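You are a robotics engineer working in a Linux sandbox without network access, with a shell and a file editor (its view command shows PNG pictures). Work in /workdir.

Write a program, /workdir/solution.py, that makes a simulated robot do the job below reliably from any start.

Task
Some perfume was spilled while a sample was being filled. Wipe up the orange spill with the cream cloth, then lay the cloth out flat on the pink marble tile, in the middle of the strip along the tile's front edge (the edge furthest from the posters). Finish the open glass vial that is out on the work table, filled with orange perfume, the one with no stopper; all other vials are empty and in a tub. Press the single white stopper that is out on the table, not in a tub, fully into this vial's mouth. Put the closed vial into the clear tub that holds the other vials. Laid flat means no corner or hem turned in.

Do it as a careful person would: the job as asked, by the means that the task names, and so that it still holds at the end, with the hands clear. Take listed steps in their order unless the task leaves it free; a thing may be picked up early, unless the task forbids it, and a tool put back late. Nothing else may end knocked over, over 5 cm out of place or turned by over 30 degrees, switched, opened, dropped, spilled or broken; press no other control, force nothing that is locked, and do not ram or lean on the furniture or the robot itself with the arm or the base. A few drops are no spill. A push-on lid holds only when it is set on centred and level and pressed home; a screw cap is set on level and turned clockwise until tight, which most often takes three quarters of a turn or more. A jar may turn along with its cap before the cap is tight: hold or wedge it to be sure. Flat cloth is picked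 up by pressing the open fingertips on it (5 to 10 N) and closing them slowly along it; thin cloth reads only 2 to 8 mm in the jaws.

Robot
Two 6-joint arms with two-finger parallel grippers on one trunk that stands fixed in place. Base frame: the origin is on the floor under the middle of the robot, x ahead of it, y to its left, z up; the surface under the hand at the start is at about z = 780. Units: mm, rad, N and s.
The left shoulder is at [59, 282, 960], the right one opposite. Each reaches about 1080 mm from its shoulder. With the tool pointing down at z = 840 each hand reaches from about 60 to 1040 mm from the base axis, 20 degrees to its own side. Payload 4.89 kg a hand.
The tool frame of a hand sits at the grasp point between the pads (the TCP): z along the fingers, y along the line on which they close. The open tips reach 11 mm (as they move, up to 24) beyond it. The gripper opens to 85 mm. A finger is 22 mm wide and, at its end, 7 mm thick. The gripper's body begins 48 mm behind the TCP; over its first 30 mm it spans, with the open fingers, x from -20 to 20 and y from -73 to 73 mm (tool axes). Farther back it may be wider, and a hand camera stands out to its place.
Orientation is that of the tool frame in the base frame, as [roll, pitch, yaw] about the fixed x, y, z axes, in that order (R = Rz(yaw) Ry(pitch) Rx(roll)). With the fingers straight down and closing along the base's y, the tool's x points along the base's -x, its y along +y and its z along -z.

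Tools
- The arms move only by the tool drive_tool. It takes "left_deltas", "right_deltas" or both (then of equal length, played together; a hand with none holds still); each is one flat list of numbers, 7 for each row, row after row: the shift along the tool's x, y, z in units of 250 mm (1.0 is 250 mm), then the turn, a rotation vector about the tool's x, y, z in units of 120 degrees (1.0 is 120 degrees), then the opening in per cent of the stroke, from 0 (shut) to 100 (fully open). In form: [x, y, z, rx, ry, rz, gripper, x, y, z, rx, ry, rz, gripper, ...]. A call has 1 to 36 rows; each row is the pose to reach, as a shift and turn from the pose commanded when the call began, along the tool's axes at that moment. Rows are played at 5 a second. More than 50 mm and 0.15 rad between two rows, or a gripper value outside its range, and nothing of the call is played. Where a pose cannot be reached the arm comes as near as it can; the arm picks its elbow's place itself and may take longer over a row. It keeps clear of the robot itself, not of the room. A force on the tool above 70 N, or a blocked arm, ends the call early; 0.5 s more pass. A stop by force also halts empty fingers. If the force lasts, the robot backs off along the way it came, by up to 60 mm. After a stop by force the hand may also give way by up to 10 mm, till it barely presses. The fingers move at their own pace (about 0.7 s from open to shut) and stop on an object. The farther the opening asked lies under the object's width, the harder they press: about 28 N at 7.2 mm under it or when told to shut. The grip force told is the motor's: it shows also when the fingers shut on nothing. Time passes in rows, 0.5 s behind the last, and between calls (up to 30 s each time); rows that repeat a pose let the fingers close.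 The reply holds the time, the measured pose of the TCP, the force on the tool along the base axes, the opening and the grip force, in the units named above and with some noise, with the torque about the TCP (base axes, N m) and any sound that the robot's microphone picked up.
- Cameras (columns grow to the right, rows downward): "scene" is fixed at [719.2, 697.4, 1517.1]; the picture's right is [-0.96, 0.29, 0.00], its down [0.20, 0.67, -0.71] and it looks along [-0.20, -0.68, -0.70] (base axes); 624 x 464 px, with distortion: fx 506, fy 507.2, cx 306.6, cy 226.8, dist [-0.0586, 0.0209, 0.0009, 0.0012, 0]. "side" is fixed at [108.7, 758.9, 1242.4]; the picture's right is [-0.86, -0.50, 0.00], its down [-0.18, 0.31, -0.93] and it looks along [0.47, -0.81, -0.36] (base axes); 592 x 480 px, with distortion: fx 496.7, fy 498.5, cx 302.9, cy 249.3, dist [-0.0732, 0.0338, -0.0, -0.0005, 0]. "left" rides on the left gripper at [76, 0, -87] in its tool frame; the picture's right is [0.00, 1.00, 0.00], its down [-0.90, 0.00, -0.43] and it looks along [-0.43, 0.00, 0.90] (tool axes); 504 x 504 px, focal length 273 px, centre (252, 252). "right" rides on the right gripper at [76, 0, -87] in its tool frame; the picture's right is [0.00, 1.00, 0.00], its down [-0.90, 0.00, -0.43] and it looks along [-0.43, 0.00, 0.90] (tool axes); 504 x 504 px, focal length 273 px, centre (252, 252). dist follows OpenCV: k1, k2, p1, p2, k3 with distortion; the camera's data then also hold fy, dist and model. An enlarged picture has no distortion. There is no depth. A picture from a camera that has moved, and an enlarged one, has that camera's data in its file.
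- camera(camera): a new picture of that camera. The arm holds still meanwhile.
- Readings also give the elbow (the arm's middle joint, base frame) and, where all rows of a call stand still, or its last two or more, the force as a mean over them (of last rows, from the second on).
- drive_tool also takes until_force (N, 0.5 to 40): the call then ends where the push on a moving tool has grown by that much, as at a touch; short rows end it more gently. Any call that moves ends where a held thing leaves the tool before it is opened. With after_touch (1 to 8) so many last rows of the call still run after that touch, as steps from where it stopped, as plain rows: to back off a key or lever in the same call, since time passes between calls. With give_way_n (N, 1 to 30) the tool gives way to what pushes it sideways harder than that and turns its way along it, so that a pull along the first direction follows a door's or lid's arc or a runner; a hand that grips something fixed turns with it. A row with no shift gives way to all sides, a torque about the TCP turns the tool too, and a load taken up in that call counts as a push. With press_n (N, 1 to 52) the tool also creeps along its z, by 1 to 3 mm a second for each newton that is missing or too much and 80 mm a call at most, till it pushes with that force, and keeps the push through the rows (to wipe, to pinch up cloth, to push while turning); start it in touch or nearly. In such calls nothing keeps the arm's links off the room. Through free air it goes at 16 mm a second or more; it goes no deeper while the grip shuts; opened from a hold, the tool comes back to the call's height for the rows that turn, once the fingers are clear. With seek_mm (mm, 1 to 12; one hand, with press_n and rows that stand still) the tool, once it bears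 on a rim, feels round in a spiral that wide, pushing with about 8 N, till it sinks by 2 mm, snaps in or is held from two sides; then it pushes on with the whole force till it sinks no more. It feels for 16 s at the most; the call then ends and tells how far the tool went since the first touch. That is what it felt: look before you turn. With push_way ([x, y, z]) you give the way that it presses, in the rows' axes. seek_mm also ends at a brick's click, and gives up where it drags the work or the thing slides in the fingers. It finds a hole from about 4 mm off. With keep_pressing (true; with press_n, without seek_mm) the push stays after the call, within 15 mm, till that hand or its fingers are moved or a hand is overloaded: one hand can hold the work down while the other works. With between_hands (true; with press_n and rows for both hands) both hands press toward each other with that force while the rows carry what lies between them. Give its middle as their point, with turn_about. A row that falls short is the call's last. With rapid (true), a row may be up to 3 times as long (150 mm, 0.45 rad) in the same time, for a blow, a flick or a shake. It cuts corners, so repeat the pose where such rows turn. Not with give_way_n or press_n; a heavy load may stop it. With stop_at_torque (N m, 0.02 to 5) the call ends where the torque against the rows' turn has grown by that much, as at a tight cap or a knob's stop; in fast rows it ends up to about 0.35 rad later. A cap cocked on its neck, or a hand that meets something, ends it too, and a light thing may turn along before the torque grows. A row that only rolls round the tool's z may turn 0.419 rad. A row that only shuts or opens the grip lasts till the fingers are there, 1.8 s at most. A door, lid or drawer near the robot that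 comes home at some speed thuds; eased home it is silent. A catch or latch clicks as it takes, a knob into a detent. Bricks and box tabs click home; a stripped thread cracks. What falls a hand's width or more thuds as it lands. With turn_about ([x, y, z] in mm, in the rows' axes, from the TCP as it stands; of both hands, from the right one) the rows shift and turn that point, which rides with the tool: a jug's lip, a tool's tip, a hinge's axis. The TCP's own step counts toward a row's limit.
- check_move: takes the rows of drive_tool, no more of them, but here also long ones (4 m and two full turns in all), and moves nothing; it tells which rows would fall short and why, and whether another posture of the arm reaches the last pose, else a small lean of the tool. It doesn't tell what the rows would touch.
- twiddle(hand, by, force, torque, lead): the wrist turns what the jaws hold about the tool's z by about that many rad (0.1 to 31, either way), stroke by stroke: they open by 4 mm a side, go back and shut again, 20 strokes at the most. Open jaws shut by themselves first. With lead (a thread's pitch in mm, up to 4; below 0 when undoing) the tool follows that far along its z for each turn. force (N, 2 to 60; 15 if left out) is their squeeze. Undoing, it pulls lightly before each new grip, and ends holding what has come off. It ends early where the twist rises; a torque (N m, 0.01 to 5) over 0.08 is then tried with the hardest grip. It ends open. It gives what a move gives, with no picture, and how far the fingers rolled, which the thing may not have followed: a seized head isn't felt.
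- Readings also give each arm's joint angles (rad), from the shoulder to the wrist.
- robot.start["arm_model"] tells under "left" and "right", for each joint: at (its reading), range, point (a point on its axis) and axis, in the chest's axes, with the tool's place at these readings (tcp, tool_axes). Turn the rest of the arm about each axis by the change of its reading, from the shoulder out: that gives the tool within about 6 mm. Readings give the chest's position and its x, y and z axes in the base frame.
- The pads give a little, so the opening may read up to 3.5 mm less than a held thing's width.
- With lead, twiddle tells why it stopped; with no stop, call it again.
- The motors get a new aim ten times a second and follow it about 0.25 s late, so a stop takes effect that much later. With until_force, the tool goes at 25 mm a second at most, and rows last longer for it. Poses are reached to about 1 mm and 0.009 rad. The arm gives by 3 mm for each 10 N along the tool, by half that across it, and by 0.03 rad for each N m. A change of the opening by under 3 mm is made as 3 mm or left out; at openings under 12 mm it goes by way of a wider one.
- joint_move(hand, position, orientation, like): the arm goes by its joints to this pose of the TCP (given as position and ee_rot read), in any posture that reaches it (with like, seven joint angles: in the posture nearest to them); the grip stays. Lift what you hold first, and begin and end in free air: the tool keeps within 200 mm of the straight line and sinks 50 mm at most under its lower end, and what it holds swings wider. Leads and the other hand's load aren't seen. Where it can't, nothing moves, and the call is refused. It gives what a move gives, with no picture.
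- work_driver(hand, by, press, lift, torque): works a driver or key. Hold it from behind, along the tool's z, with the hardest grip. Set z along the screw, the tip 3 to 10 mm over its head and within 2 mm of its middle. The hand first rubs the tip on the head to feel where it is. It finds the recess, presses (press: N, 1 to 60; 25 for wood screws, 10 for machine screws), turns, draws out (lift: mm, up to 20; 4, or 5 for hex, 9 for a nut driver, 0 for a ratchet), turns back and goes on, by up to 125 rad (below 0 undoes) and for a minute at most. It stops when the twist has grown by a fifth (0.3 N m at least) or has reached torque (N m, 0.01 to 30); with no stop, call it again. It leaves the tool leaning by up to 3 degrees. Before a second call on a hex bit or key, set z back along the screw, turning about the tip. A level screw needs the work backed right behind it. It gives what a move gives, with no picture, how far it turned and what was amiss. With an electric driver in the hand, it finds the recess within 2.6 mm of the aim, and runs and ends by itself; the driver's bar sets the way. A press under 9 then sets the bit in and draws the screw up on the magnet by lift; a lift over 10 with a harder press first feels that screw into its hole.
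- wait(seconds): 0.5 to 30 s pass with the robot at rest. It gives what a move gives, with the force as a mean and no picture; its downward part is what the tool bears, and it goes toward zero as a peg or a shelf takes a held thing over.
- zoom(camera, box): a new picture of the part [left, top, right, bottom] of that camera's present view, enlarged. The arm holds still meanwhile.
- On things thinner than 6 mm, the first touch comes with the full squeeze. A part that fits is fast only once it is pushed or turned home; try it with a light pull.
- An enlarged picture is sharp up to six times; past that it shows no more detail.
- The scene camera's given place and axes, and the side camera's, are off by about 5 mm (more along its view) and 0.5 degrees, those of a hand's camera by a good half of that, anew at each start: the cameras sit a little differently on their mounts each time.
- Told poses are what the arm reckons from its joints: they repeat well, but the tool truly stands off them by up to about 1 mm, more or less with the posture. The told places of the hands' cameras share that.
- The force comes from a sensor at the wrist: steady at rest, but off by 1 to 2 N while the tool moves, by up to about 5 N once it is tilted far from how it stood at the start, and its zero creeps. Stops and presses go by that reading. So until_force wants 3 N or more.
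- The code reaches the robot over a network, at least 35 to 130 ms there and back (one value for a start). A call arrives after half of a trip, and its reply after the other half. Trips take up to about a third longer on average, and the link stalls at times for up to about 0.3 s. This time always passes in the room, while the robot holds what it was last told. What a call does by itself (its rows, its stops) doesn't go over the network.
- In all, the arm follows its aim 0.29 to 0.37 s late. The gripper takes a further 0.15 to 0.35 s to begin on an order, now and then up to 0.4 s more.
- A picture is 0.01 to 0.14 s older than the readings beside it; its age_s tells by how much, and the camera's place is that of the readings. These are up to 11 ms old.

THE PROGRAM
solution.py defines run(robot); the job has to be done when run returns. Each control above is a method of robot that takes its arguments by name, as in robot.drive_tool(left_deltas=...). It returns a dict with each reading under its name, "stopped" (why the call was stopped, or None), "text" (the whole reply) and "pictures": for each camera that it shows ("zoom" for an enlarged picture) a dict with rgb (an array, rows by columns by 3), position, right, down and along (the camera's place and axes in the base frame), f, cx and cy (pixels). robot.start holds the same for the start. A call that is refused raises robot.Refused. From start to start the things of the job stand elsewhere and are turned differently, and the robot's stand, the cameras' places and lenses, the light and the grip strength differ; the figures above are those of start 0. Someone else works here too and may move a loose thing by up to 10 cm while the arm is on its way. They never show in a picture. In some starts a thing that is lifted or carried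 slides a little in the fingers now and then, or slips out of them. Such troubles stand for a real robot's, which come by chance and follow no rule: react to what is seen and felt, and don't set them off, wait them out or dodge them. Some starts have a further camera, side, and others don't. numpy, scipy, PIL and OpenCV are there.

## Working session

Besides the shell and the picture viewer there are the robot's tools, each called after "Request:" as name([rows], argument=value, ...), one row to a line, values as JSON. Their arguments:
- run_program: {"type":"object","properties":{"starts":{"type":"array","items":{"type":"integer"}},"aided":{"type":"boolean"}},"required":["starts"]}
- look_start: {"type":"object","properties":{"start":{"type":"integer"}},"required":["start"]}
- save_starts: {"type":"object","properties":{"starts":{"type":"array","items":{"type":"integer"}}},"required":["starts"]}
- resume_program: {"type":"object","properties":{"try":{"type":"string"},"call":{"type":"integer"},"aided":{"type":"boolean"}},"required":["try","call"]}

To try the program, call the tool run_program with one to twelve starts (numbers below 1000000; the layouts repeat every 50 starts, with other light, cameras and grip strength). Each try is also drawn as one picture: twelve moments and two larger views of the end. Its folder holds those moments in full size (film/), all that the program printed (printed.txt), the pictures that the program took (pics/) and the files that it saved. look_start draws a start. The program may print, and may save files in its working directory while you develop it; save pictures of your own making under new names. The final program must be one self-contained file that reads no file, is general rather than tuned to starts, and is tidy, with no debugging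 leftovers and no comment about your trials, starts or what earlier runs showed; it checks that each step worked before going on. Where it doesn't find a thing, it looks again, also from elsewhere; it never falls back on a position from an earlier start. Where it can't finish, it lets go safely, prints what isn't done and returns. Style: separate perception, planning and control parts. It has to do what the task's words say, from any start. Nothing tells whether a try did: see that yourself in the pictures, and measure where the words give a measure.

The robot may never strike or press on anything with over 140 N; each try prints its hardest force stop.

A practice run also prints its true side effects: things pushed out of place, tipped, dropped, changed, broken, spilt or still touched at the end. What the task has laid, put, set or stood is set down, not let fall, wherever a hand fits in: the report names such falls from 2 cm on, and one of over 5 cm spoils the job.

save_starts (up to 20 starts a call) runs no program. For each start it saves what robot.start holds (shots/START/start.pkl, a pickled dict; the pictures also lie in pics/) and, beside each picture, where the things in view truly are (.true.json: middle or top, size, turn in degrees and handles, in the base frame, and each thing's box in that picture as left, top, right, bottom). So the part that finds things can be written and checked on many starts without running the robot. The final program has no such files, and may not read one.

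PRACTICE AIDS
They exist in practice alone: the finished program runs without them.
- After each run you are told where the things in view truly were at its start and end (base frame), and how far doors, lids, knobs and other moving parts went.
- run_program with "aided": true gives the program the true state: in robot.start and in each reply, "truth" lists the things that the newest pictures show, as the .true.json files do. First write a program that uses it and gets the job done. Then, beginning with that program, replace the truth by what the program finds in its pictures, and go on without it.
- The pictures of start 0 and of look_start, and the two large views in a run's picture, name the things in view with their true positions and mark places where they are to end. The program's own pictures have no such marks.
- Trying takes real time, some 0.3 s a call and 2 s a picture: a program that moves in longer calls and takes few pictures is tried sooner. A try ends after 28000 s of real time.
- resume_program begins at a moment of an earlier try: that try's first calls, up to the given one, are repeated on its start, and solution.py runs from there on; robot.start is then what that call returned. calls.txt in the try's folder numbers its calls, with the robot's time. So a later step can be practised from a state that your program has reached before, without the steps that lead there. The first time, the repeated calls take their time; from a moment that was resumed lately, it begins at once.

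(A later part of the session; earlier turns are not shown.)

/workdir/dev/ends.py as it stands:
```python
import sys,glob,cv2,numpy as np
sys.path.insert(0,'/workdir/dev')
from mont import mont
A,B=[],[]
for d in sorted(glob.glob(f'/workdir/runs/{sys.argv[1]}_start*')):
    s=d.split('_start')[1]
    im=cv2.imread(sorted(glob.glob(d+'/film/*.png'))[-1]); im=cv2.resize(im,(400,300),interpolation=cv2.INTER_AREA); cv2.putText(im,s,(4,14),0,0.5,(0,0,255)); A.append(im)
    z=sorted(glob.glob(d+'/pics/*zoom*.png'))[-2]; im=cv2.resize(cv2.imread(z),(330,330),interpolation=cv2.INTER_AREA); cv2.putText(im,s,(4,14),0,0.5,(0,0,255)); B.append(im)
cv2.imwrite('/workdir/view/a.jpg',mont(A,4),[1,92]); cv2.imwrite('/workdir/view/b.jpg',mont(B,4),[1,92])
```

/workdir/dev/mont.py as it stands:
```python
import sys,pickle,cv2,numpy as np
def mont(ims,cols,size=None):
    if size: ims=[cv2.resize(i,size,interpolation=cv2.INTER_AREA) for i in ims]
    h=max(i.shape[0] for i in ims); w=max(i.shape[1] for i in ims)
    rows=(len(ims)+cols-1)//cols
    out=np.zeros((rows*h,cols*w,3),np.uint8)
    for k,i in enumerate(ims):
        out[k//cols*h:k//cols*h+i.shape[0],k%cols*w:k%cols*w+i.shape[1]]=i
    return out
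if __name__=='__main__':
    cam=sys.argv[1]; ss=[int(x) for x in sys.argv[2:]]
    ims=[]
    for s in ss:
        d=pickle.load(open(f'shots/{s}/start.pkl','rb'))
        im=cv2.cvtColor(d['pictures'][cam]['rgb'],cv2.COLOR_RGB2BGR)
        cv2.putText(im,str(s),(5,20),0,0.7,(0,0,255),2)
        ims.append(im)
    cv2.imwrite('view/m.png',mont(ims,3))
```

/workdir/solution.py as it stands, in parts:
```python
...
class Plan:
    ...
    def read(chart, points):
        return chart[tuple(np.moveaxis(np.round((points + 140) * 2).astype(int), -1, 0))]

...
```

View /workdir/view/a.jpg

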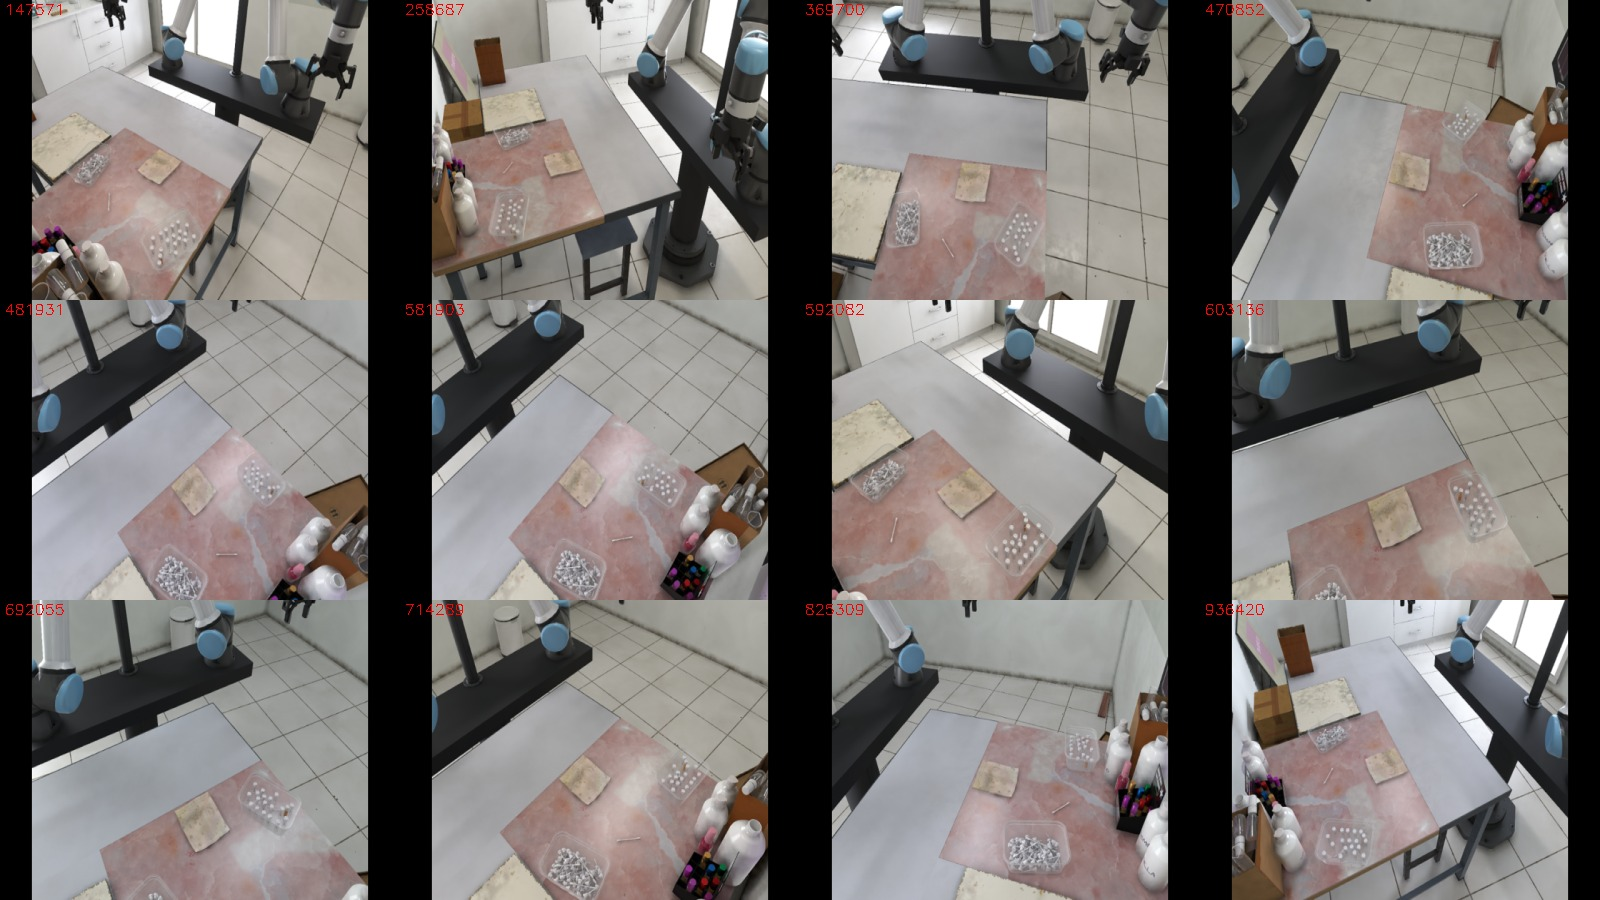

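View /workdir/view/b.jpg

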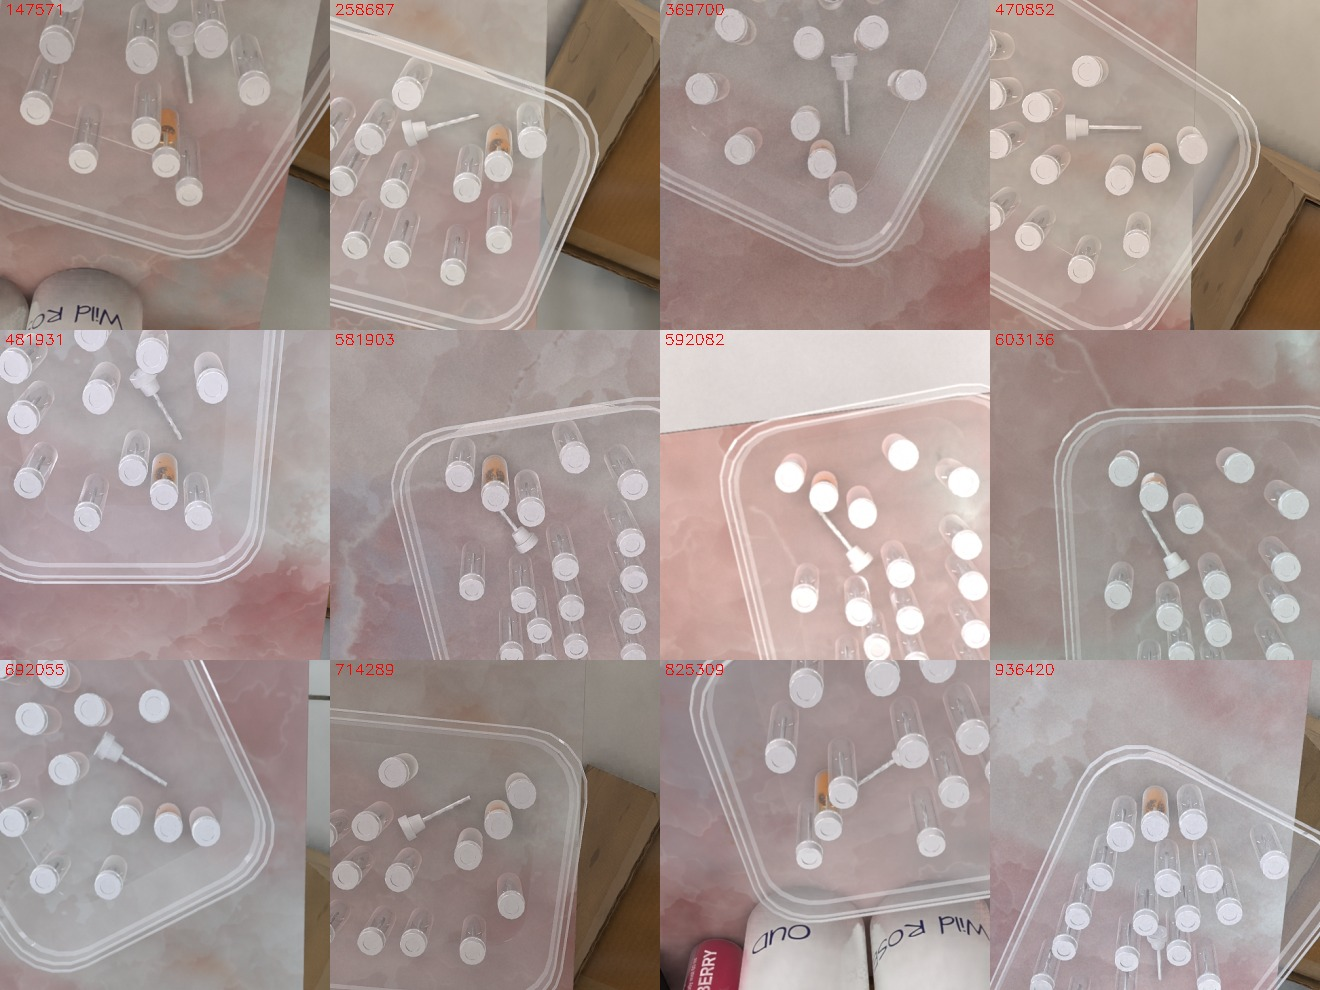

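Request:
run_program(starts=[113357,224458,335561,446662,557766,668867,779968,881076,992178,103279,214380,325483])

```text
start 113357: the program ran to its end; ended at 277 s after 169 calls; force stops 0; side effects: none; picture: runs/040_start113357/film.png
truly, at the start (base frame, mm): cleaning cloth middle [804.0, 65.0, 784.0], its own corners [[751.0, 141.0, 785.0], [723.0, 24.0, 783.0], [856.0, -10.0, 784.0], [883.0, 104.0, 786.0]], 98% lying open; pink tile front edge top [680.0, 50.0, 780.0], turned -90.0 degrees; glass vial middle [585.0, 214.0, 798.0], turned -67.0 degrees; vial tub top [806.0, 278.0, 782.0], turned -82.0 degrees; vial stopper middle [560.0, -49.0, 783.0], turned 54.0 degrees; vial stopper middle [794.0, -171.0, 794.0], turned -130.0 degrees; vial stopper middle [795.0, -164.0, 785.0], turned -127.0 degrees; vial stopper middle [794.0, -166.0, 789.0], turned -145.0 degrees; vial stopper middle [800.0, -162.0, 788.0], turned -173.0 degrees; vial stopper middle [815.0, -189.0, 798.0], turned -152.0 degrees; vial stopper middle [795.0, -175.0, 788.0], turned -4.0 degrees; vial stopper middle [805.0, -154.0, 794.0], turned -103.0 degrees; vial stopper middle [813.0, -162.0, 788.0], turned -118.0 degrees; vial stopper middle [802.0, -170.0, 791.0], turned -58.0 degrees; vial stopper middle [806.0, -206.0, 788.0], turned -111.0 degrees; vial stopper middle [805.0, -181.0, 787.0], turned -123.0 degrees
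truly, at the end (base frame, mm): cleaning cloth middle [678.0, 49.0, 782.0], its own corners [[607.0, 112.0, 785.0], [610.0, -11.0, 783.0], [747.0, -11.0, 784.0], [744.0, 109.0, 787.0]], 100% lying open; pink tile front edge top [680.0, 50.0, 780.0], turned -90.0 degrees; glass vial middle [757.0, 249.0, 800.0], turned 0.0 degrees; vial tub top [806.0, 278.0, 782.0], turned -82.0 degrees

start 224458: the program ran to its end; ended at 268 s after 185 calls; force stops 0; side effects: none; picture: runs/040_start224458/film.png
truly, at the start (base frame, mm): cleaning cloth middle [804.0, 65.0, 784.0], its own corners [[751.0, 141.0, 785.0], [723.0, 24.0, 783.0], [856.0, -10.0, 784.0], [883.0, 104.0, 786.0]], 98% lying open; pink tile front edge top [680.0, 50.0, 780.0], turned -90.0 degrees; glass vial middle [450.0, 329.0, 798.0], turned 54.0 degrees; vial tub top [716.0, 262.0, 782.0], turned -106.0 degrees; vial stopper middle [680.0, 310.0, 804.0], turned 96.0 degrees; vial stopper middle [659.0, 292.0, 804.0], turned 170.0 degrees; vial stopper middle [706.0, 302.0, 804.0], turned 22.0 degrees; glass vial middle [680.0, 310.0, 800.0], turned 96.0 degrees; vial stopper middle [725.0, 297.0, 804.0], turned -52.0 degrees; glass vial middle [659.0, 292.0, 800.0], turned 170.0 degrees; vial stopper middle [674.0, 267.0, 804.0], turned 59.0 degrees; glass vial middle [706.0, 302.0, 800.0], turned 22.0 degrees; vial stopper middle [705.0, 271.0, 804.0], turned -15.0 degrees; vial stopper middle [747.0, 290.0, 804.0], turned 160.0 degrees; glass vial middle [725.0, 297.0, 800.0], turned -52.0 degrees; vial stopper middle [647.0, 246.0, 804.0], turned 133.0 degrees
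truly, at the end (base frame, mm): cleaning cloth middle [677.0, 50.0, 782.0], its own corners [[606.0, 113.0, 785.0], [608.0, -9.0, 783.0], [745.0, -11.0, 784.0], [743.0, 110.0, 787.0]], 100% lying open; pink tile front edge top [680.0, 50.0, 780.0], turned -90.0 degrees; glass vial middle [660.0, 257.0, 800.0], turned 100.0 degrees; vial tub top [716.0, 262.0, 782.0], turned -106.0 degrees

start 335561: the program ran to its end; ended at 277 s after 168 calls; force stops 0; side effects: none; picture: runs/040_start335561/film.png
truly, at the start (base frame, mm): cleaning cloth middle [854.0, -35.0, 784.0], its own corners [[801.0, 41.0, 785.0], [773.0, -76.0, 783.0], [906.0, -110.0, 784.0], [933.0, 4.0, 786.0]], 98% lying open; pink tile front edge top [730.0, -50.0, 780.0], turned -90.0 degrees; glass vial middle [659.0, 225.0, 798.0], turned -21.0 degrees; vial tub top [785.0, 180.0, 782.0], turned 80.0 degrees; vial stopper middle [722.0, 180.0, 804.0], turned 124.0 degrees; vial stopper middle [729.0, 221.0, 804.0], turned 87.0 degrees; vial stopper middle [744.0, 196.0, 804.0], turned 161.0 degrees; vial stopper middle [737.0, 152.0, 804.0], turned -125.0 degrees; vial stopper middle [752.0, 178.0, 804.0], turned -88.0 degrees; vial stopper middle [757.0, 210.0, 804.0], turned -162.0 degrees; vial stopper middle [766.0, 193.0, 804.0], turned -51.0 degrees; vial stopper middle [758.0, 149.0, 804.0], turned -14.0 degrees; glass vial middle [737.0, 152.0, 800.0], turned -125.0 degrees; vial stopper middle [774.0, 175.0, 804.0], turned 23.0 degrees; glass vial middle [757.0, 210.0, 800.0], turned -162.0 degrees; vial stopper middle [786.0, 195.0, 804.0], turned 60.0 degrees
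truly, at the end (base frame, mm): cleaning cloth middle [728.0, -50.0, 782.0], its own corners [[657.0, 12.0, 785.0], [659.0, -110.0, 783.0], [797.0, -111.0, 784.0], [794.0, 9.0, 787.0]], 100% lying open; pink tile front edge top [730.0, -50.0, 780.0], turned -90.0 degrees; glass vial middle [839.0, 192.0, 800.0], turned 29.0 degrees; vial tub top [785.0, 180.0, 782.0], turned 80.0 degrees

start 446662: the program ran to its end; ended at 295 s after 173 calls; force stops 0; side effects: none; picture: runs/040_start446662/film.png
truly, at the start (base frame, mm): cleaning cloth middle [754.0, 65.0, 784.0], its own corners [[701.0, 141.0, 785.0], [673.0, 24.0, 783.0], [806.0, -10.0, 784.0], [833.0, 104.0, 786.0]], 98% lying open; pink tile front edge top [630.0, 50.0, 780.0], turned -90.0 degrees; glass vial middle [575.0, 183.0, 798.0], turned -138.0 degrees; vial tub top [861.0, 264.0, 782.0], turned 116.0 degrees; vial stopper middle [510.0, -49.0, 783.0], turned 54.0 degrees; vial stopper middle [744.0, -171.0, 794.0], turned -130.0 degrees; vial stopper middle [745.0, -164.0, 785.0], turned -127.0 degrees; vial stopper middle [744.0, -166.0, 789.0], turned -145.0 degrees; vial stopper middle [745.0, -175.0, 788.0], turned -4.0 degrees; vial stopper middle [750.0, -162.0, 788.0], turned -173.0 degrees; vial stopper middle [765.0, -189.0, 798.0], turned -152.0 degrees; vial stopper middle [756.0, -206.0, 788.0], turned -111.0 degrees; vial stopper middle [763.0, -162.0, 788.0], turned -118.0 degrees; vial stopper middle [755.0, -154.0, 794.0], turned -103.0 degrees; vial stopper middle [755.0, -181.0, 787.0], turned -123.0 degrees; vial stopper middle [752.0, -170.0, 791.0], turned -58.0 degrees
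truly, at the end (base frame, mm): cleaning cloth middle [627.0, 49.0, 782.0], its own corners [[556.0, 112.0, 784.0], [559.0, -11.0, 783.0], [696.0, -12.0, 784.0], [694.0, 108.0, 787.0]], 100% lying open; pink tile front edge top [630.0, 50.0, 780.0], turned -90.0 degrees; glass vial middle [899.0, 306.0, 800.0], turned -47.0 degrees; vial tub top [861.0, 264.0, 782.0], turned 116.0 degrees

start 557766: the program ran to its end; ended at 262 s after 162 calls; force stops 0; side effects: none; picture: runs/040_start557766/film.png
truly, at the start (base frame, mm): cleaning cloth middle [804.0, 15.0, 784.0], its own corners [[751.0, 91.0, 785.0], [723.0, -26.0, 783.0], [856.0, -60.0, 784.0], [883.0, 54.0, 786.0]], 98% lying open; pink tile front edge top [680.0, 0.0, 780.0], turned -90.0 degrees; glass vial middle [723.0, 256.0, 798.0], turned 13.0 degrees; vial tub top [878.0, 220.0, 782.0], turned 179.0 degrees; vial stopper middle [560.0, -99.0, 783.0], turned 54.0 degrees; vial stopper middle [794.0, -221.0, 794.0], turned -130.0 degrees; vial stopper middle [795.0, -214.0, 785.0], turned -127.0 degrees; vial stopper middle [794.0, -216.0, 789.0], turned -145.0 degrees
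truly, at the end (base frame, mm): cleaning cloth middle [677.0, -2.0, 783.0], its own corners [[607.0, 61.0, 785.0], [609.0, -61.0, 783.0], [746.0, -63.0, 784.0], [744.0, 57.0, 787.0]], 100% lying open; pink tile front edge top [680.0, 0.0, 780.0], turned -90.0 degrees; glass vial middle [858.0, 272.0, 800.0], turned -9.0 degrees; vial tub top [878.0, 220.0, 782.0], turned 179.0 degrees

start 668867: the program ran to its end; ended at 283 s after 175 calls; force stops 0; side effects: none; picture: runs/040_start668867/film.png
truly, at the start (base frame, mm): cleaning cloth middle [854.0, 15.0, 784.0], its own corners [[801.0, 91.0, 785.0], [773.0, -26.0, 783.0], [906.0, -60.0, 784.0], [933.0, 54.0, 786.0]], 98% lying open; pink tile front edge top [730.0, 0.0, 780.0], turned -90.0 degrees; glass vial middle [388.0, 130.0, 798.0], turned -145.0 degrees; vial tub top [834.0, 227.0, 782.0], turned 172.0 degrees; vial stopper middle [808.0, 293.0, 804.0], turned 52.0 degrees; glass vial middle [808.0, 293.0, 800.0], turned 52.0 degrees; vial stopper middle [797.0, 241.0, 804.0], turned -171.0 degrees; vial stopper middle [833.0, 270.0, 804.0], turned -23.0 degrees; vial stopper middle [856.0, 287.0, 804.0], turned 88.0 degrees; vial stopper middle [818.0, 227.0, 804.0], turned 152.0 degrees; glass vial middle [797.0, 241.0, 800.0], turned -171.0 degrees; glass vial middle [833.0, 270.0, 800.0], turned -23.0 degrees; vial stopper middle [841.0, 239.0, 804.0], turned -97.0 degrees; glass vial middle [856.0, 287.0, 800.0], turned 88.0 degrees; vial stopper middle [805.0, 198.0, 804.0], turned -70.0 degrees; vial stopper middle [877.0, 269.0, 804.0], turned 14.0 degrees
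truly, at the end (base frame, mm): cleaning cloth middle [727.0, 0.0, 782.0], its own corners [[657.0, 63.0, 784.0], [659.0, -59.0, 783.0], [796.0, -60.0, 784.0], [794.0, 60.0, 787.0]], 100% lying open; pink tile front edge top [730.0, 0.0, 780.0], turned -90.0 degrees; glass vial middle [820.0, 281.0, 800.0], turned -165.0 degrees; vial tub top [834.0, 227.0, 782.0], turned 172.0 degrees

start 779968: the program ran to its end; ended at 292 s after 179 calls; force stops 0; side effects: none; picture: runs/040_start779968/film.png
truly, at the start (base frame, mm): cleaning cloth middle [804.0, 15.0, 784.0], its own corners [[751.0, 91.0, 785.0], [723.0, -26.0, 783.0], [856.0, -60.0, 784.0], [883.0, 54.0, 786.0]], 98% lying open; pink tile front edge top [680.0, 0.0, 780.0], turned -90.0 degrees; glass vial middle [417.0, 115.0, 798.0], turned 77.0 degrees; vial tub top [768.0, 225.0, 782.0], turned -93.0 degrees; vial stopper middle [706.0, 242.0, 804.0], turned -177.0 degrees; vial stopper middle [704.0, 194.0, 804.0], turned 146.0 degrees; vial stopper middle [722.0, 264.0, 804.0], turned 109.0 degrees; glass vial middle [706.0, 242.0, 800.0], turned -177.0 degrees; vial stopper middle [726.0, 220.0, 804.0], turned 72.0 degrees; glass vial middle [704.0, 194.0, 800.0], turned 146.0 degrees; glass vial middle [722.0, 264.0, 800.0], turned 109.0 degrees; glass vial middle [726.0, 220.0, 800.0], turned 72.0 degrees; vial stopper middle [749.0, 261.0, 804.0], turned 35.0 degrees; vial stopper middle [755.0, 231.0, 804.0], turned -2.0 degrees; vial stopper middle [757.0, 187.0, 804.0], turned -76.0 degrees; vial stopper middle [768.0, 261.0, 804.0], turned -39.0 degrees
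truly, at the end (base frame, mm): cleaning cloth middle [677.0, -1.0, 782.0], its own corners [[606.0, 62.0, 784.0], [609.0, -61.0, 783.0], [746.0, -61.0, 784.0], [743.0, 59.0, 787.0]], 100% lying open; pink tile front edge top [680.0, 0.0, 780.0], turned -90.0 degrees; glass vial middle [714.0, 205.0, 800.0], turned 152.0 degrees; vial tub top [768.0, 225.0, 782.0], turned -93.0 degrees

start 881076: the program ran to its end; ended at 315 s after 196 calls; force stops 0; side effects: none; picture: runs/040_start881076/film.png
truly, at the start (base frame, mm): cleaning cloth middle [854.0, 15.0, 784.0], its own corners [[801.0, 91.0, 785.0], [773.0, -26.0, 783.0], [906.0, -60.0, 784.0], [933.0, 54.0, 786.0]], 98% lying open; pink tile front edge top [730.0, 0.0, 780.0], turned -90.0 degrees; glass vial middle [517.0, 123.0, 798.0], turned -157.0 degrees; vial tub top [869.0, 222.0, 782.0], turned -165.0 degrees; vial stopper middle [610.0, -99.0, 783.0], turned 54.0 degrees; vial stopper middle [844.0, -221.0, 794.0], turned -130.0 degrees; vial stopper middle [845.0, -214.0, 785.0], turned -127.0 degrees; vial stopper middle [844.0, -216.0, 789.0], turned -145.0 degrees; vial stopper middle [845.0, -225.0, 788.0], turned -4.0 degrees; vial stopper middle [850.0, -212.0, 788.0], turned -173.0 degrees; vial stopper middle [856.0, -256.0, 788.0], turned -111.0 degrees; vial stopper middle [865.0, -239.0, 798.0], turned -152.0 degrees; vial stopper middle [863.0, -212.0, 788.0], turned -118.0 degrees; vial stopper middle [855.0, -231.0, 787.0], turned -123.0 degrees; vial stopper middle [855.0, -204.0, 794.0], turned -103.0 degrees; vial stopper middle [852.0, -220.0, 791.0], turned -58.0 degrees
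truly, at the end (base frame, mm): cleaning cloth middle [727.0, -1.0, 782.0], its own corners [[656.0, 62.0, 784.0], [659.0, -61.0, 783.0], [796.0, -62.0, 784.0], [794.0, 58.0, 787.0]], 100% lying open; pink tile front edge top [730.0, 0.0, 780.0], turned -90.0 degrees; glass vial middle [835.0, 266.0, 800.0], turned -158.0 degrees; vial tub top [869.0, 222.0, 782.0], turned -165.0 degrees

start 992178: the program ran to its end; ended at 291 s after 173 calls; force stops 0; side effects: none; picture: runs/040_start992178/film.png
truly, at the start (base frame, mm): cleaning cloth middle [804.0, -35.0, 784.0], its own corners [[751.0, 41.0, 785.0], [723.0, -76.0, 783.0], [856.0, -110.0, 784.0], [883.0, 4.0, 786.0]], 98% lying open; pink tile front edge top [680.0, -50.0, 780.0], turned -90.0 degrees; glass vial middle [360.0, -2.0, 798.0], turned 176.0 degrees; vial tub top [745.0, 166.0, 782.0], turned -61.0 degrees; vial stopper middle [686.0, 175.0, 804.0], turned 141.0 degrees; vial stopper middle [683.0, 147.0, 804.0], turned -145.0 degrees; vial stopper middle [710.0, 187.0, 804.0], turned 67.0 degrees; vial stopper middle [560.0, -149.0, 783.0], turned 54.0 degrees; glass vial middle [686.0, 175.0, 800.0], turned 141.0 degrees; vial stopper middle [726.0, 197.0, 804.0], turned -7.0 degrees; glass vial middle [683.0, 147.0, 800.0], turned -145.0 degrees; vial stopper middle [794.0, -271.0, 794.0], turned -130.0 degrees; vial stopper middle [794.0, -266.0, 789.0], turned -145.0 degrees; vial stopper middle [711.0, 139.0, 804.0], turned 104.0 degrees; vial stopper middle [795.0, -264.0, 785.0], turned -127.0 degrees; vial stopper middle [815.0, -289.0, 798.0], turned -152.0 degrees
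truly, at the end (base frame, mm): cleaning cloth middle [678.0, -51.0, 782.0], its own corners [[608.0, 12.0, 784.0], [609.0, -110.0, 783.0], [746.0, -113.0, 784.0], [745.0, 7.0, 787.0]], 100% lying open; pink tile front edge top [680.0, -50.0, 780.0], turned -90.0 degrees; glass vial middle [710.0, 121.0, 800.0], turned -57.0 degrees; vial tub top [745.0, 166.0, 782.0], turned -61.0 degrees

start 103279: the program ran to its end; ended at 259 s after 168 calls; force stops 0; side effects: none; picture: runs/040_start103279/film.png
truly, at the start (base frame, mm): cleaning cloth middle [804.0, 15.0, 784.0], its own corners [[751.0, 91.0, 785.0], [723.0, -26.0, 783.0], [856.0, -60.0, 784.0], [883.0, 54.0, 786.0]], 98% lying open; pink tile front edge top [680.0, 0.0, 780.0], turned -90.0 degrees; glass vial middle [662.0, 267.0, 798.0], turned 44.0 degrees; vial tub top [811.0, 198.0, 782.0], turned -102.0 degrees; vial stopper middle [560.0, -99.0, 783.0], turned 54.0 degrees; vial stopper middle [794.0, -221.0, 794.0], turned -130.0 degrees; vial stopper middle [795.0, -214.0, 785.0], turned -127.0 degrees; vial stopper middle [794.0, -216.0, 789.0], turned -145.0 degrees; vial stopper middle [795.0, -225.0, 788.0], turned -4.0 degrees; vial stopper middle [800.0, -212.0, 788.0], turned -173.0 degrees; vial stopper middle [806.0, -256.0, 788.0], turned -111.0 degrees; vial stopper middle [805.0, -231.0, 787.0], turned -123.0 degrees; vial stopper middle [813.0, -212.0, 788.0], turned -118.0 degrees; vial stopper middle [815.0, -239.0, 798.0], turned -152.0 degrees; vial stopper middle [805.0, -204.0, 794.0], turned -103.0 degrees; vial stopper middle [803.0, -250.0, 785.0], turned -36.0 degrees
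truly, at the end (base frame, mm): cleaning cloth middle [678.0, -1.0, 782.0], its own corners [[607.0, 62.0, 785.0], [609.0, -61.0, 783.0], [746.0, -62.0, 784.0], [744.0, 58.0, 787.0]], 100% lying open; pink tile front edge top [680.0, 0.0, 780.0], turned -90.0 degrees; glass vial middle [756.0, 187.0, 800.0], turned 86.0 degrees; vial tub top [811.0, 198.0, 782.0], turned -102.0 degrees

start 214380: the program ran to its end; ended at 290 s after 180 calls; force stops 0; side effects: none; picture: runs/040_start214380/film.png
truly, at the start (base frame, mm): cleaning cloth middle [754.0, -35.0, 784.0], its own corners [[701.0, 41.0, 785.0], [673.0, -76.0, 783.0], [806.0, -110.0, 784.0], [833.0, 4.0, 786.0]], 98% lying open; pink tile front edge top [630.0, -50.0, 780.0], turned -90.0 degrees; glass vial middle [436.0, 115.0, 798.0], turned 35.0 degrees; vial tub top [877.0, 186.0, 782.0], turned -3.0 degrees; vial stopper middle [510.0, -149.0, 783.0], turned 54.0 degrees; vial stopper middle [744.0, -270.0, 794.0], turned -130.0 degrees; vial stopper middle [745.0, -264.0, 785.0], turned -127.0 degrees; vial stopper middle [744.0, -266.0, 789.0], turned -145.0 degrees; vial stopper middle [750.0, -262.0, 788.0], turned -173.0 degrees; vial stopper middle [763.0, -262.0, 788.0], turned -118.0 degrees; vial stopper middle [745.0, -275.0, 788.0], turned -4.0 degrees; vial stopper middle [755.0, -254.0, 794.0], turned -103.0 degrees; vial stopper middle [765.0, -289.0, 798.0], turned -152.0 degrees; vial stopper middle [752.0, -270.0, 791.0], turned -58.0 degrees; vial stopper middle [775.0, -252.0, 797.0], turned 11.0 degrees; vial stopper middle [756.0, -306.0, 788.0], turned -111.0 degrees
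truly, at the end (base frame, mm): cleaning cloth middle [627.0, -51.0, 782.0], its own corners [[557.0, 13.0, 784.0], [558.0, -110.0, 783.0], [695.0, -113.0, 784.0], [694.0, 8.0, 787.0]], 100% lying open; pink tile front edge top [630.0, -50.0, 780.0], turned -90.0 degrees; glass vial middle [896.0, 132.0, 800.0], turned 19.0 degrees; vial tub top [877.0, 186.0, 782.0], turned -3.0 degrees

start 325483: the program ran to its end; ended at 293 s after 182 calls; force stops 0; side effects: none; picture: runs/040_start325483/film.png
truly, at the start (base frame, mm): cleaning cloth middle [854.0, 65.0, 784.0], its own corners [[801.0, 141.0, 785.0], [773.0, 24.0, 783.0], [906.0, -10.0, 784.0], [933.0, 104.0, 786.0]], 98% lying open; pink tile front edge top [730.0, 50.0, 780.0], turned -90.0 degrees; glass vial middle [533.0, 182.0, 798.0], turned -22.0 degrees; vial tub top [876.0, 285.0, 782.0], turned -71.0 degrees; vial stopper middle [610.0, -49.0, 783.0], turned 54.0 degrees; vial stopper middle [819.0, 304.0, 804.0], turned 131.0 degrees; vial stopper middle [812.0, 277.0, 804.0], turned -155.0 degrees; vial stopper middle [845.0, 312.0, 804.0], turned 57.0 degrees; glass vial middle [819.0, 304.0, 800.0], turned 131.0 degrees; vial stopper middle [863.0, 319.0, 804.0], turned -17.0 degrees; vial stopper middle [844.0, -171.0, 794.0], turned -130.0 degrees; glass vial middle [812.0, 277.0, 800.0], turned -155.0 degrees; vial stopper middle [845.0, -164.0, 785.0], turned -127.0 degrees; vial stopper middle [838.0, 265.0, 804.0], turned 94.0 degrees; glass vial middle [845.0, 312.0, 800.0], turned 57.0 degrees; vial stopper middle [844.0, -166.0, 789.0], turned -145.0 degrees
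truly, at the end (base frame, mm): cleaning cloth middle [729.0, 50.0, 782.0], its own corners [[658.0, 113.0, 784.0], [660.0, -10.0, 783.0], [797.0, -12.0, 784.0], [795.0, 109.0, 787.0]], 100% lying open; pink tile front edge top [730.0, 50.0, 780.0], turned -90.0 degrees; glass vial middle [834.0, 247.0, 800.0], turned 63.0 degrees; vial tub top [876.0, 285.0, 782.0], turned -71.0 degrees
```

```bash
cd /workdir; python3 dev/ends.py 040; for d in runs/040_start*; do echo -n "$(wc -c < $d/printed.txt) "; cat $d/printed.txt; done
```

```text
0 0 0 0 0 0 0 0 0 0 0 0 
```

View /workdir/view/a.jpg

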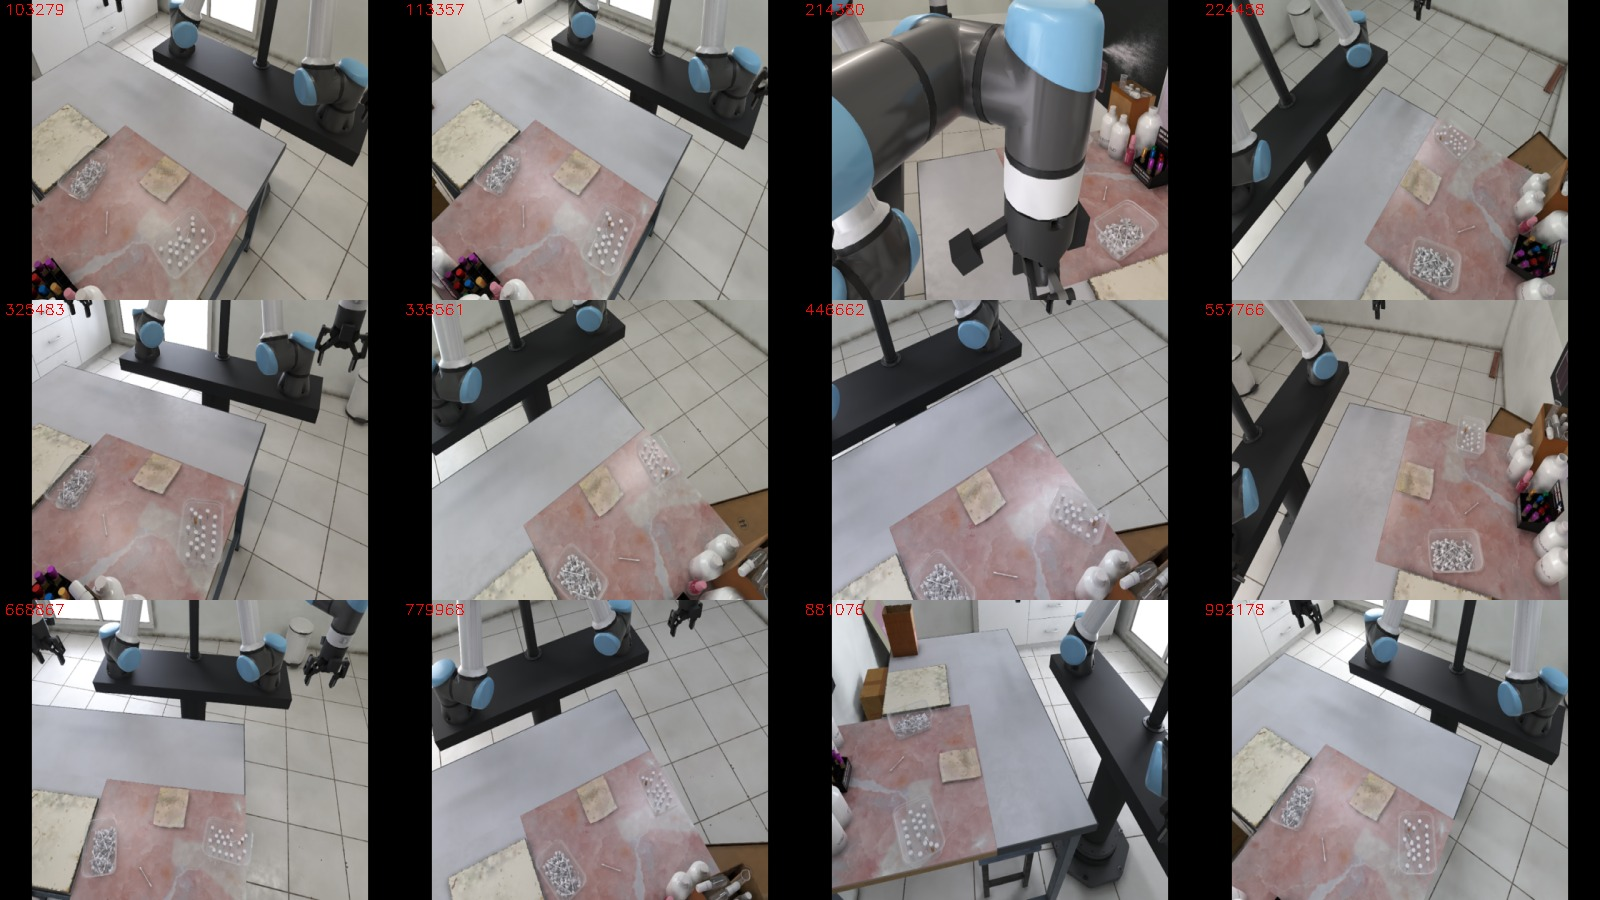

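View /workdir/view/b.jpg

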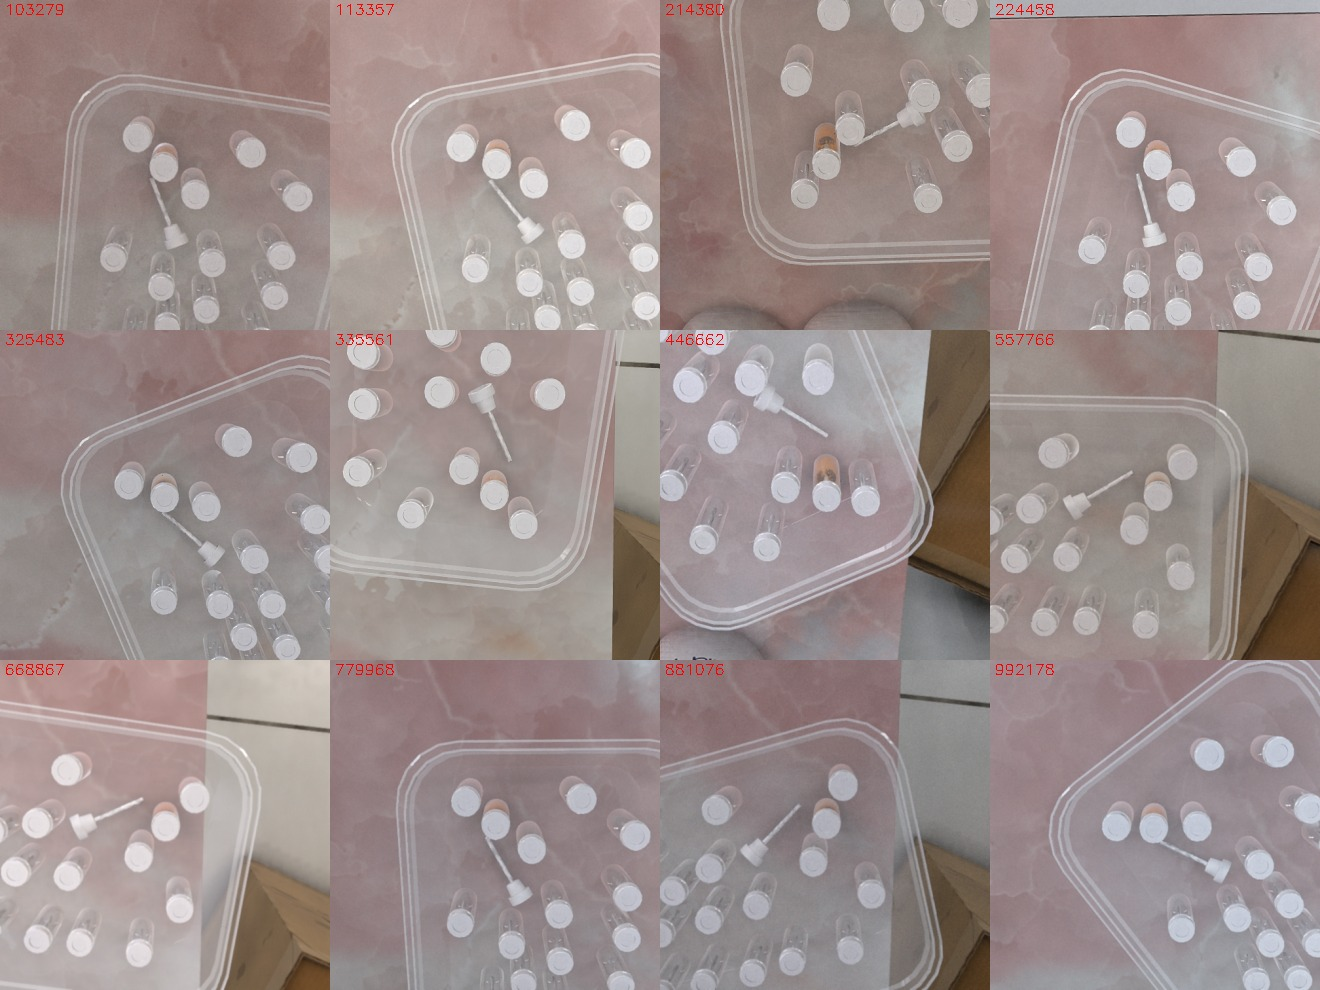

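View /workdir/runs/040_start214380/film.png

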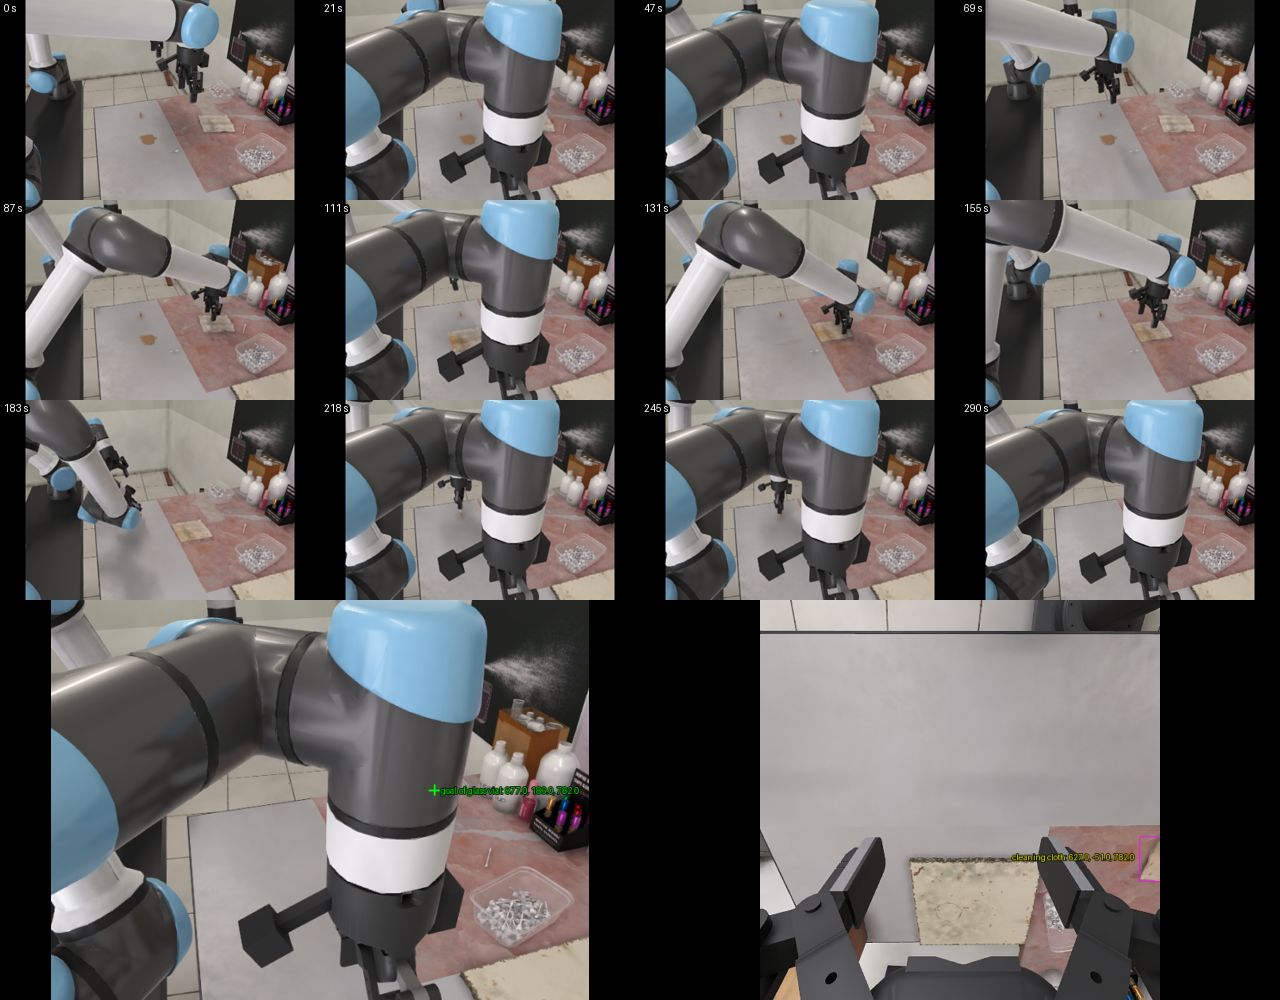

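Request:
run_program(starts=[436584,547688])

```text
start 436584: the program ran to its end; ended at 266 s after 170 calls; force stops 0; side effects: none; picture: runs/041_start436584/film.png
truly, at the start (base frame, mm): cleaning cloth middle [854.0, 65.0, 784.0], its own corners [[801.0, 141.0, 785.0], [773.0, 24.0, 783.0], [906.0, -10.0, 784.0], [933.0, 104.0, 786.0]], 98% lying open; pink tile front edge top [730.0, 50.0, 780.0], turned -90.0 degrees; glass vial middle [515.0, 232.0, 798.0], turned -86.0 degrees; vial tub top [813.0, 263.0, 782.0], turned 126.0 degrees; vial stopper middle [610.0, -49.0, 783.0], turned 54.0 degrees; vial stopper middle [745.0, 252.0, 804.0], turned 133.0 degrees; vial stopper middle [772.0, 265.0, 804.0], turned -116.0 degrees; vial stopper middle [798.0, 300.0, 804.0], turned 143.0 degrees; glass vial middle [745.0, 252.0, 800.0], turned 133.0 degrees; vial stopper middle [773.0, 245.0, 804.0], turned -153.0 degrees; vial stopper middle [790.0, 259.0, 804.0], turned -5.0 degrees; vial stopper middle [803.0, 275.0, 804.0], turned 106.0 degrees; glass vial middle [772.0, 265.0, 800.0], turned -116.0 degrees; glass vial middle [798.0, 300.0, 800.0], turned 143.0 degrees; vial stopper middle [768.0, 219.0, 804.0], turned 170.0 degrees; vial stopper middle [790.0, 238.0, 804.0], turned -42.0 degrees
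truly, at the end (base frame, mm): cleaning cloth middle [727.0, 49.0, 782.0], its own corners [[656.0, 111.0, 785.0], [659.0, -12.0, 783.0], [796.0, -12.0, 784.0], [793.0, 109.0, 787.0]], 100% lying open; pink tile front edge top [730.0, 50.0, 780.0], turned -90.0 degrees; glass vial middle [843.0, 311.0, 800.0], turned -160.0 degrees; vial tub top [813.0, 263.0, 782.0], turned 126.0 degrees

start 547688: the program ran to its end; ended at 258 s after 168 calls; force stops 0; side effects: none; picture: runs/041_start547688/film.png
truly, at the start (base frame, mm): cleaning cloth middle [804.0, -35.0, 784.0], its own corners [[751.0, 41.0, 785.0], [723.0, -76.0, 783.0], [856.0, -110.0, 784.0], [883.0, 4.0, 786.0]], 98% lying open; pink tile front edge top [680.0, -50.0, 780.0], turned -90.0 degrees; glass vial middle [628.0, 240.0, 798.0], turned -143.0 degrees; vial tub top [864.0, 161.0, 782.0], turned -166.0 degrees; vial stopper middle [560.0, -149.0, 783.0], turned 54.0 degrees; vial stopper middle [794.0, -271.0, 794.0], turned -130.0 degrees; vial stopper middle [795.0, -264.0, 785.0], turned -127.0 degrees; vial stopper middle [794.0, -266.0, 789.0], turned -145.0 degrees; vial stopper middle [800.0, -262.0, 788.0], turned -173.0 degrees; vial stopper middle [813.0, -262.0, 788.0], turned -118.0 degrees; vial stopper middle [805.0, -254.0, 794.0], turned -103.0 degrees; vial stopper middle [815.0, -289.0, 798.0], turned -152.0 degrees; vial stopper middle [795.0, -275.0, 788.0], turned -4.0 degrees; vial stopper middle [802.0, -270.0, 791.0], turned -58.0 degrees; vial stopper middle [824.0, -252.0, 797.0], turned 11.0 degrees; cotton bud middle [825.0, -279.0, 802.0], turned -138.0 degrees
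truly, at the end (base frame, mm): cleaning cloth middle [678.0, -50.0, 782.0], its own corners [[606.0, 12.0, 785.0], [610.0, -111.0, 783.0], [747.0, -110.0, 784.0], [743.0, 11.0, 787.0]], 100% lying open; pink tile front edge top [680.0, -50.0, 780.0], turned -90.0 degrees; glass vial middle [831.0, 206.0, 800.0], turned -167.0 degrees; vial tub top [864.0, 161.0, 782.0], turned -166.0 degrees
```

```bash
cd /workdir; python3 - <<'E'
import glob,cv2,numpy as np
rows=[]
for d in sorted(glob.glob('runs/041_start*')):
    a=cv2.imread(sorted(glob.glob(d+'/film/*.png'))[0]); b=cv2.imread(sorted(glob.glob(d+'/film/*.png'))[-1])
    z=cv2.imread(sorted(glob.glob(d+'/pics/*zoom*.png'))[-2])
    rows.append(np.hstack([cv2.resize(a,(533,400)),cv2.resize(b,(533,400)),cv2.resize(z,(400,400))]))
    print(d,repr(open(d+'/printed.txt').read()))
cv2.imwrite('view/a.jpg',np.vstack(rows),[1,92])
E
md5sum solution.py; python3 -m pyflakes solution.py; grep -nE "open\(|pickle|truth|imwrite|imread|np\.load|np\.save|print\(|^import|^from" solution.py; echo ---; grep -niE "#.*\b(trial|earlier|run [0-9]|start [0-9]|debug|todo|tried|tuned)\b" solution.py; echo ---; grep -nE "^# ?[=-]{3,}" -A1 solution.py | head -60; sed -n 1,25p solution.py
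```

```text
runs/041_start436584 ''
runs/041_start547688 ''
760670fc3e2d37c07b0fc4c52bd8ea13  solution.py
6:from contextlib import suppress
7:from dataclasses import dataclass
8:from itertools import product, takewhile
10:import cv2
11:import numpy as np
12:from scipy import ndimage
13:from scipy.optimize import least_squares, minimize
14:from scipy.spatial import cKDTree
15:from scipy.spatial.transform import Rotation
468:def is_open(view, place):
1529:            return place, "open" if is_open(view, place) else "capped", self.stopper
2039:        print(f"Nothing is done: {error}.")
2048:            print(f"Not done: {name} ({error}).")
2050:        print("Not done: keep the vial closed (its stopper has come loose).")
---
---
17:# ======================================================================================
18-# Geometry
19:# ======================================================================================
20-
--
224:# ======================================================================================
225-# Perception
226:# ======================================================================================
227-
--
900:# ======================================================================================
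901-# Planning
902:# ======================================================================================
903-
--
1150:# ======================================================================================
1151-# Control
1152:# ======================================================================================
1153-
--
1394:# ======================================================================================
1395-# Looking round
1396:# ======================================================================================
1397-
--
1582:# ======================================================================================
1583-# The job
1584:# ======================================================================================
1585-
"""Wipe up the spill, lay the cloth flat, stopper the open vial and stand it in the tub.

The file has six parts: geometry, perception, planning, control, looking round and the job itself.
Lengths are in mm and angles in degrees; places are in the robot's base frame.
"""
from contextlib import suppress
from dataclasses import dataclass
from itertools import product, takewhile

import cv2
import numpy as np
from scipy import ndimage
from scipy.optimize import least_squares, minimize
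from scipy.spatial import cKDTree
from scipy.spatial.transform import Rotation

# ======================================================================================
# Geometry
# ======================================================================================

UP = np.array([0.0, 0.0, 1.0])
TABLE_Z = 780.0

STROKE = 85.2
PAD_HALF_WIDTH = 11.0
python3.13: No module named pyflakes
```

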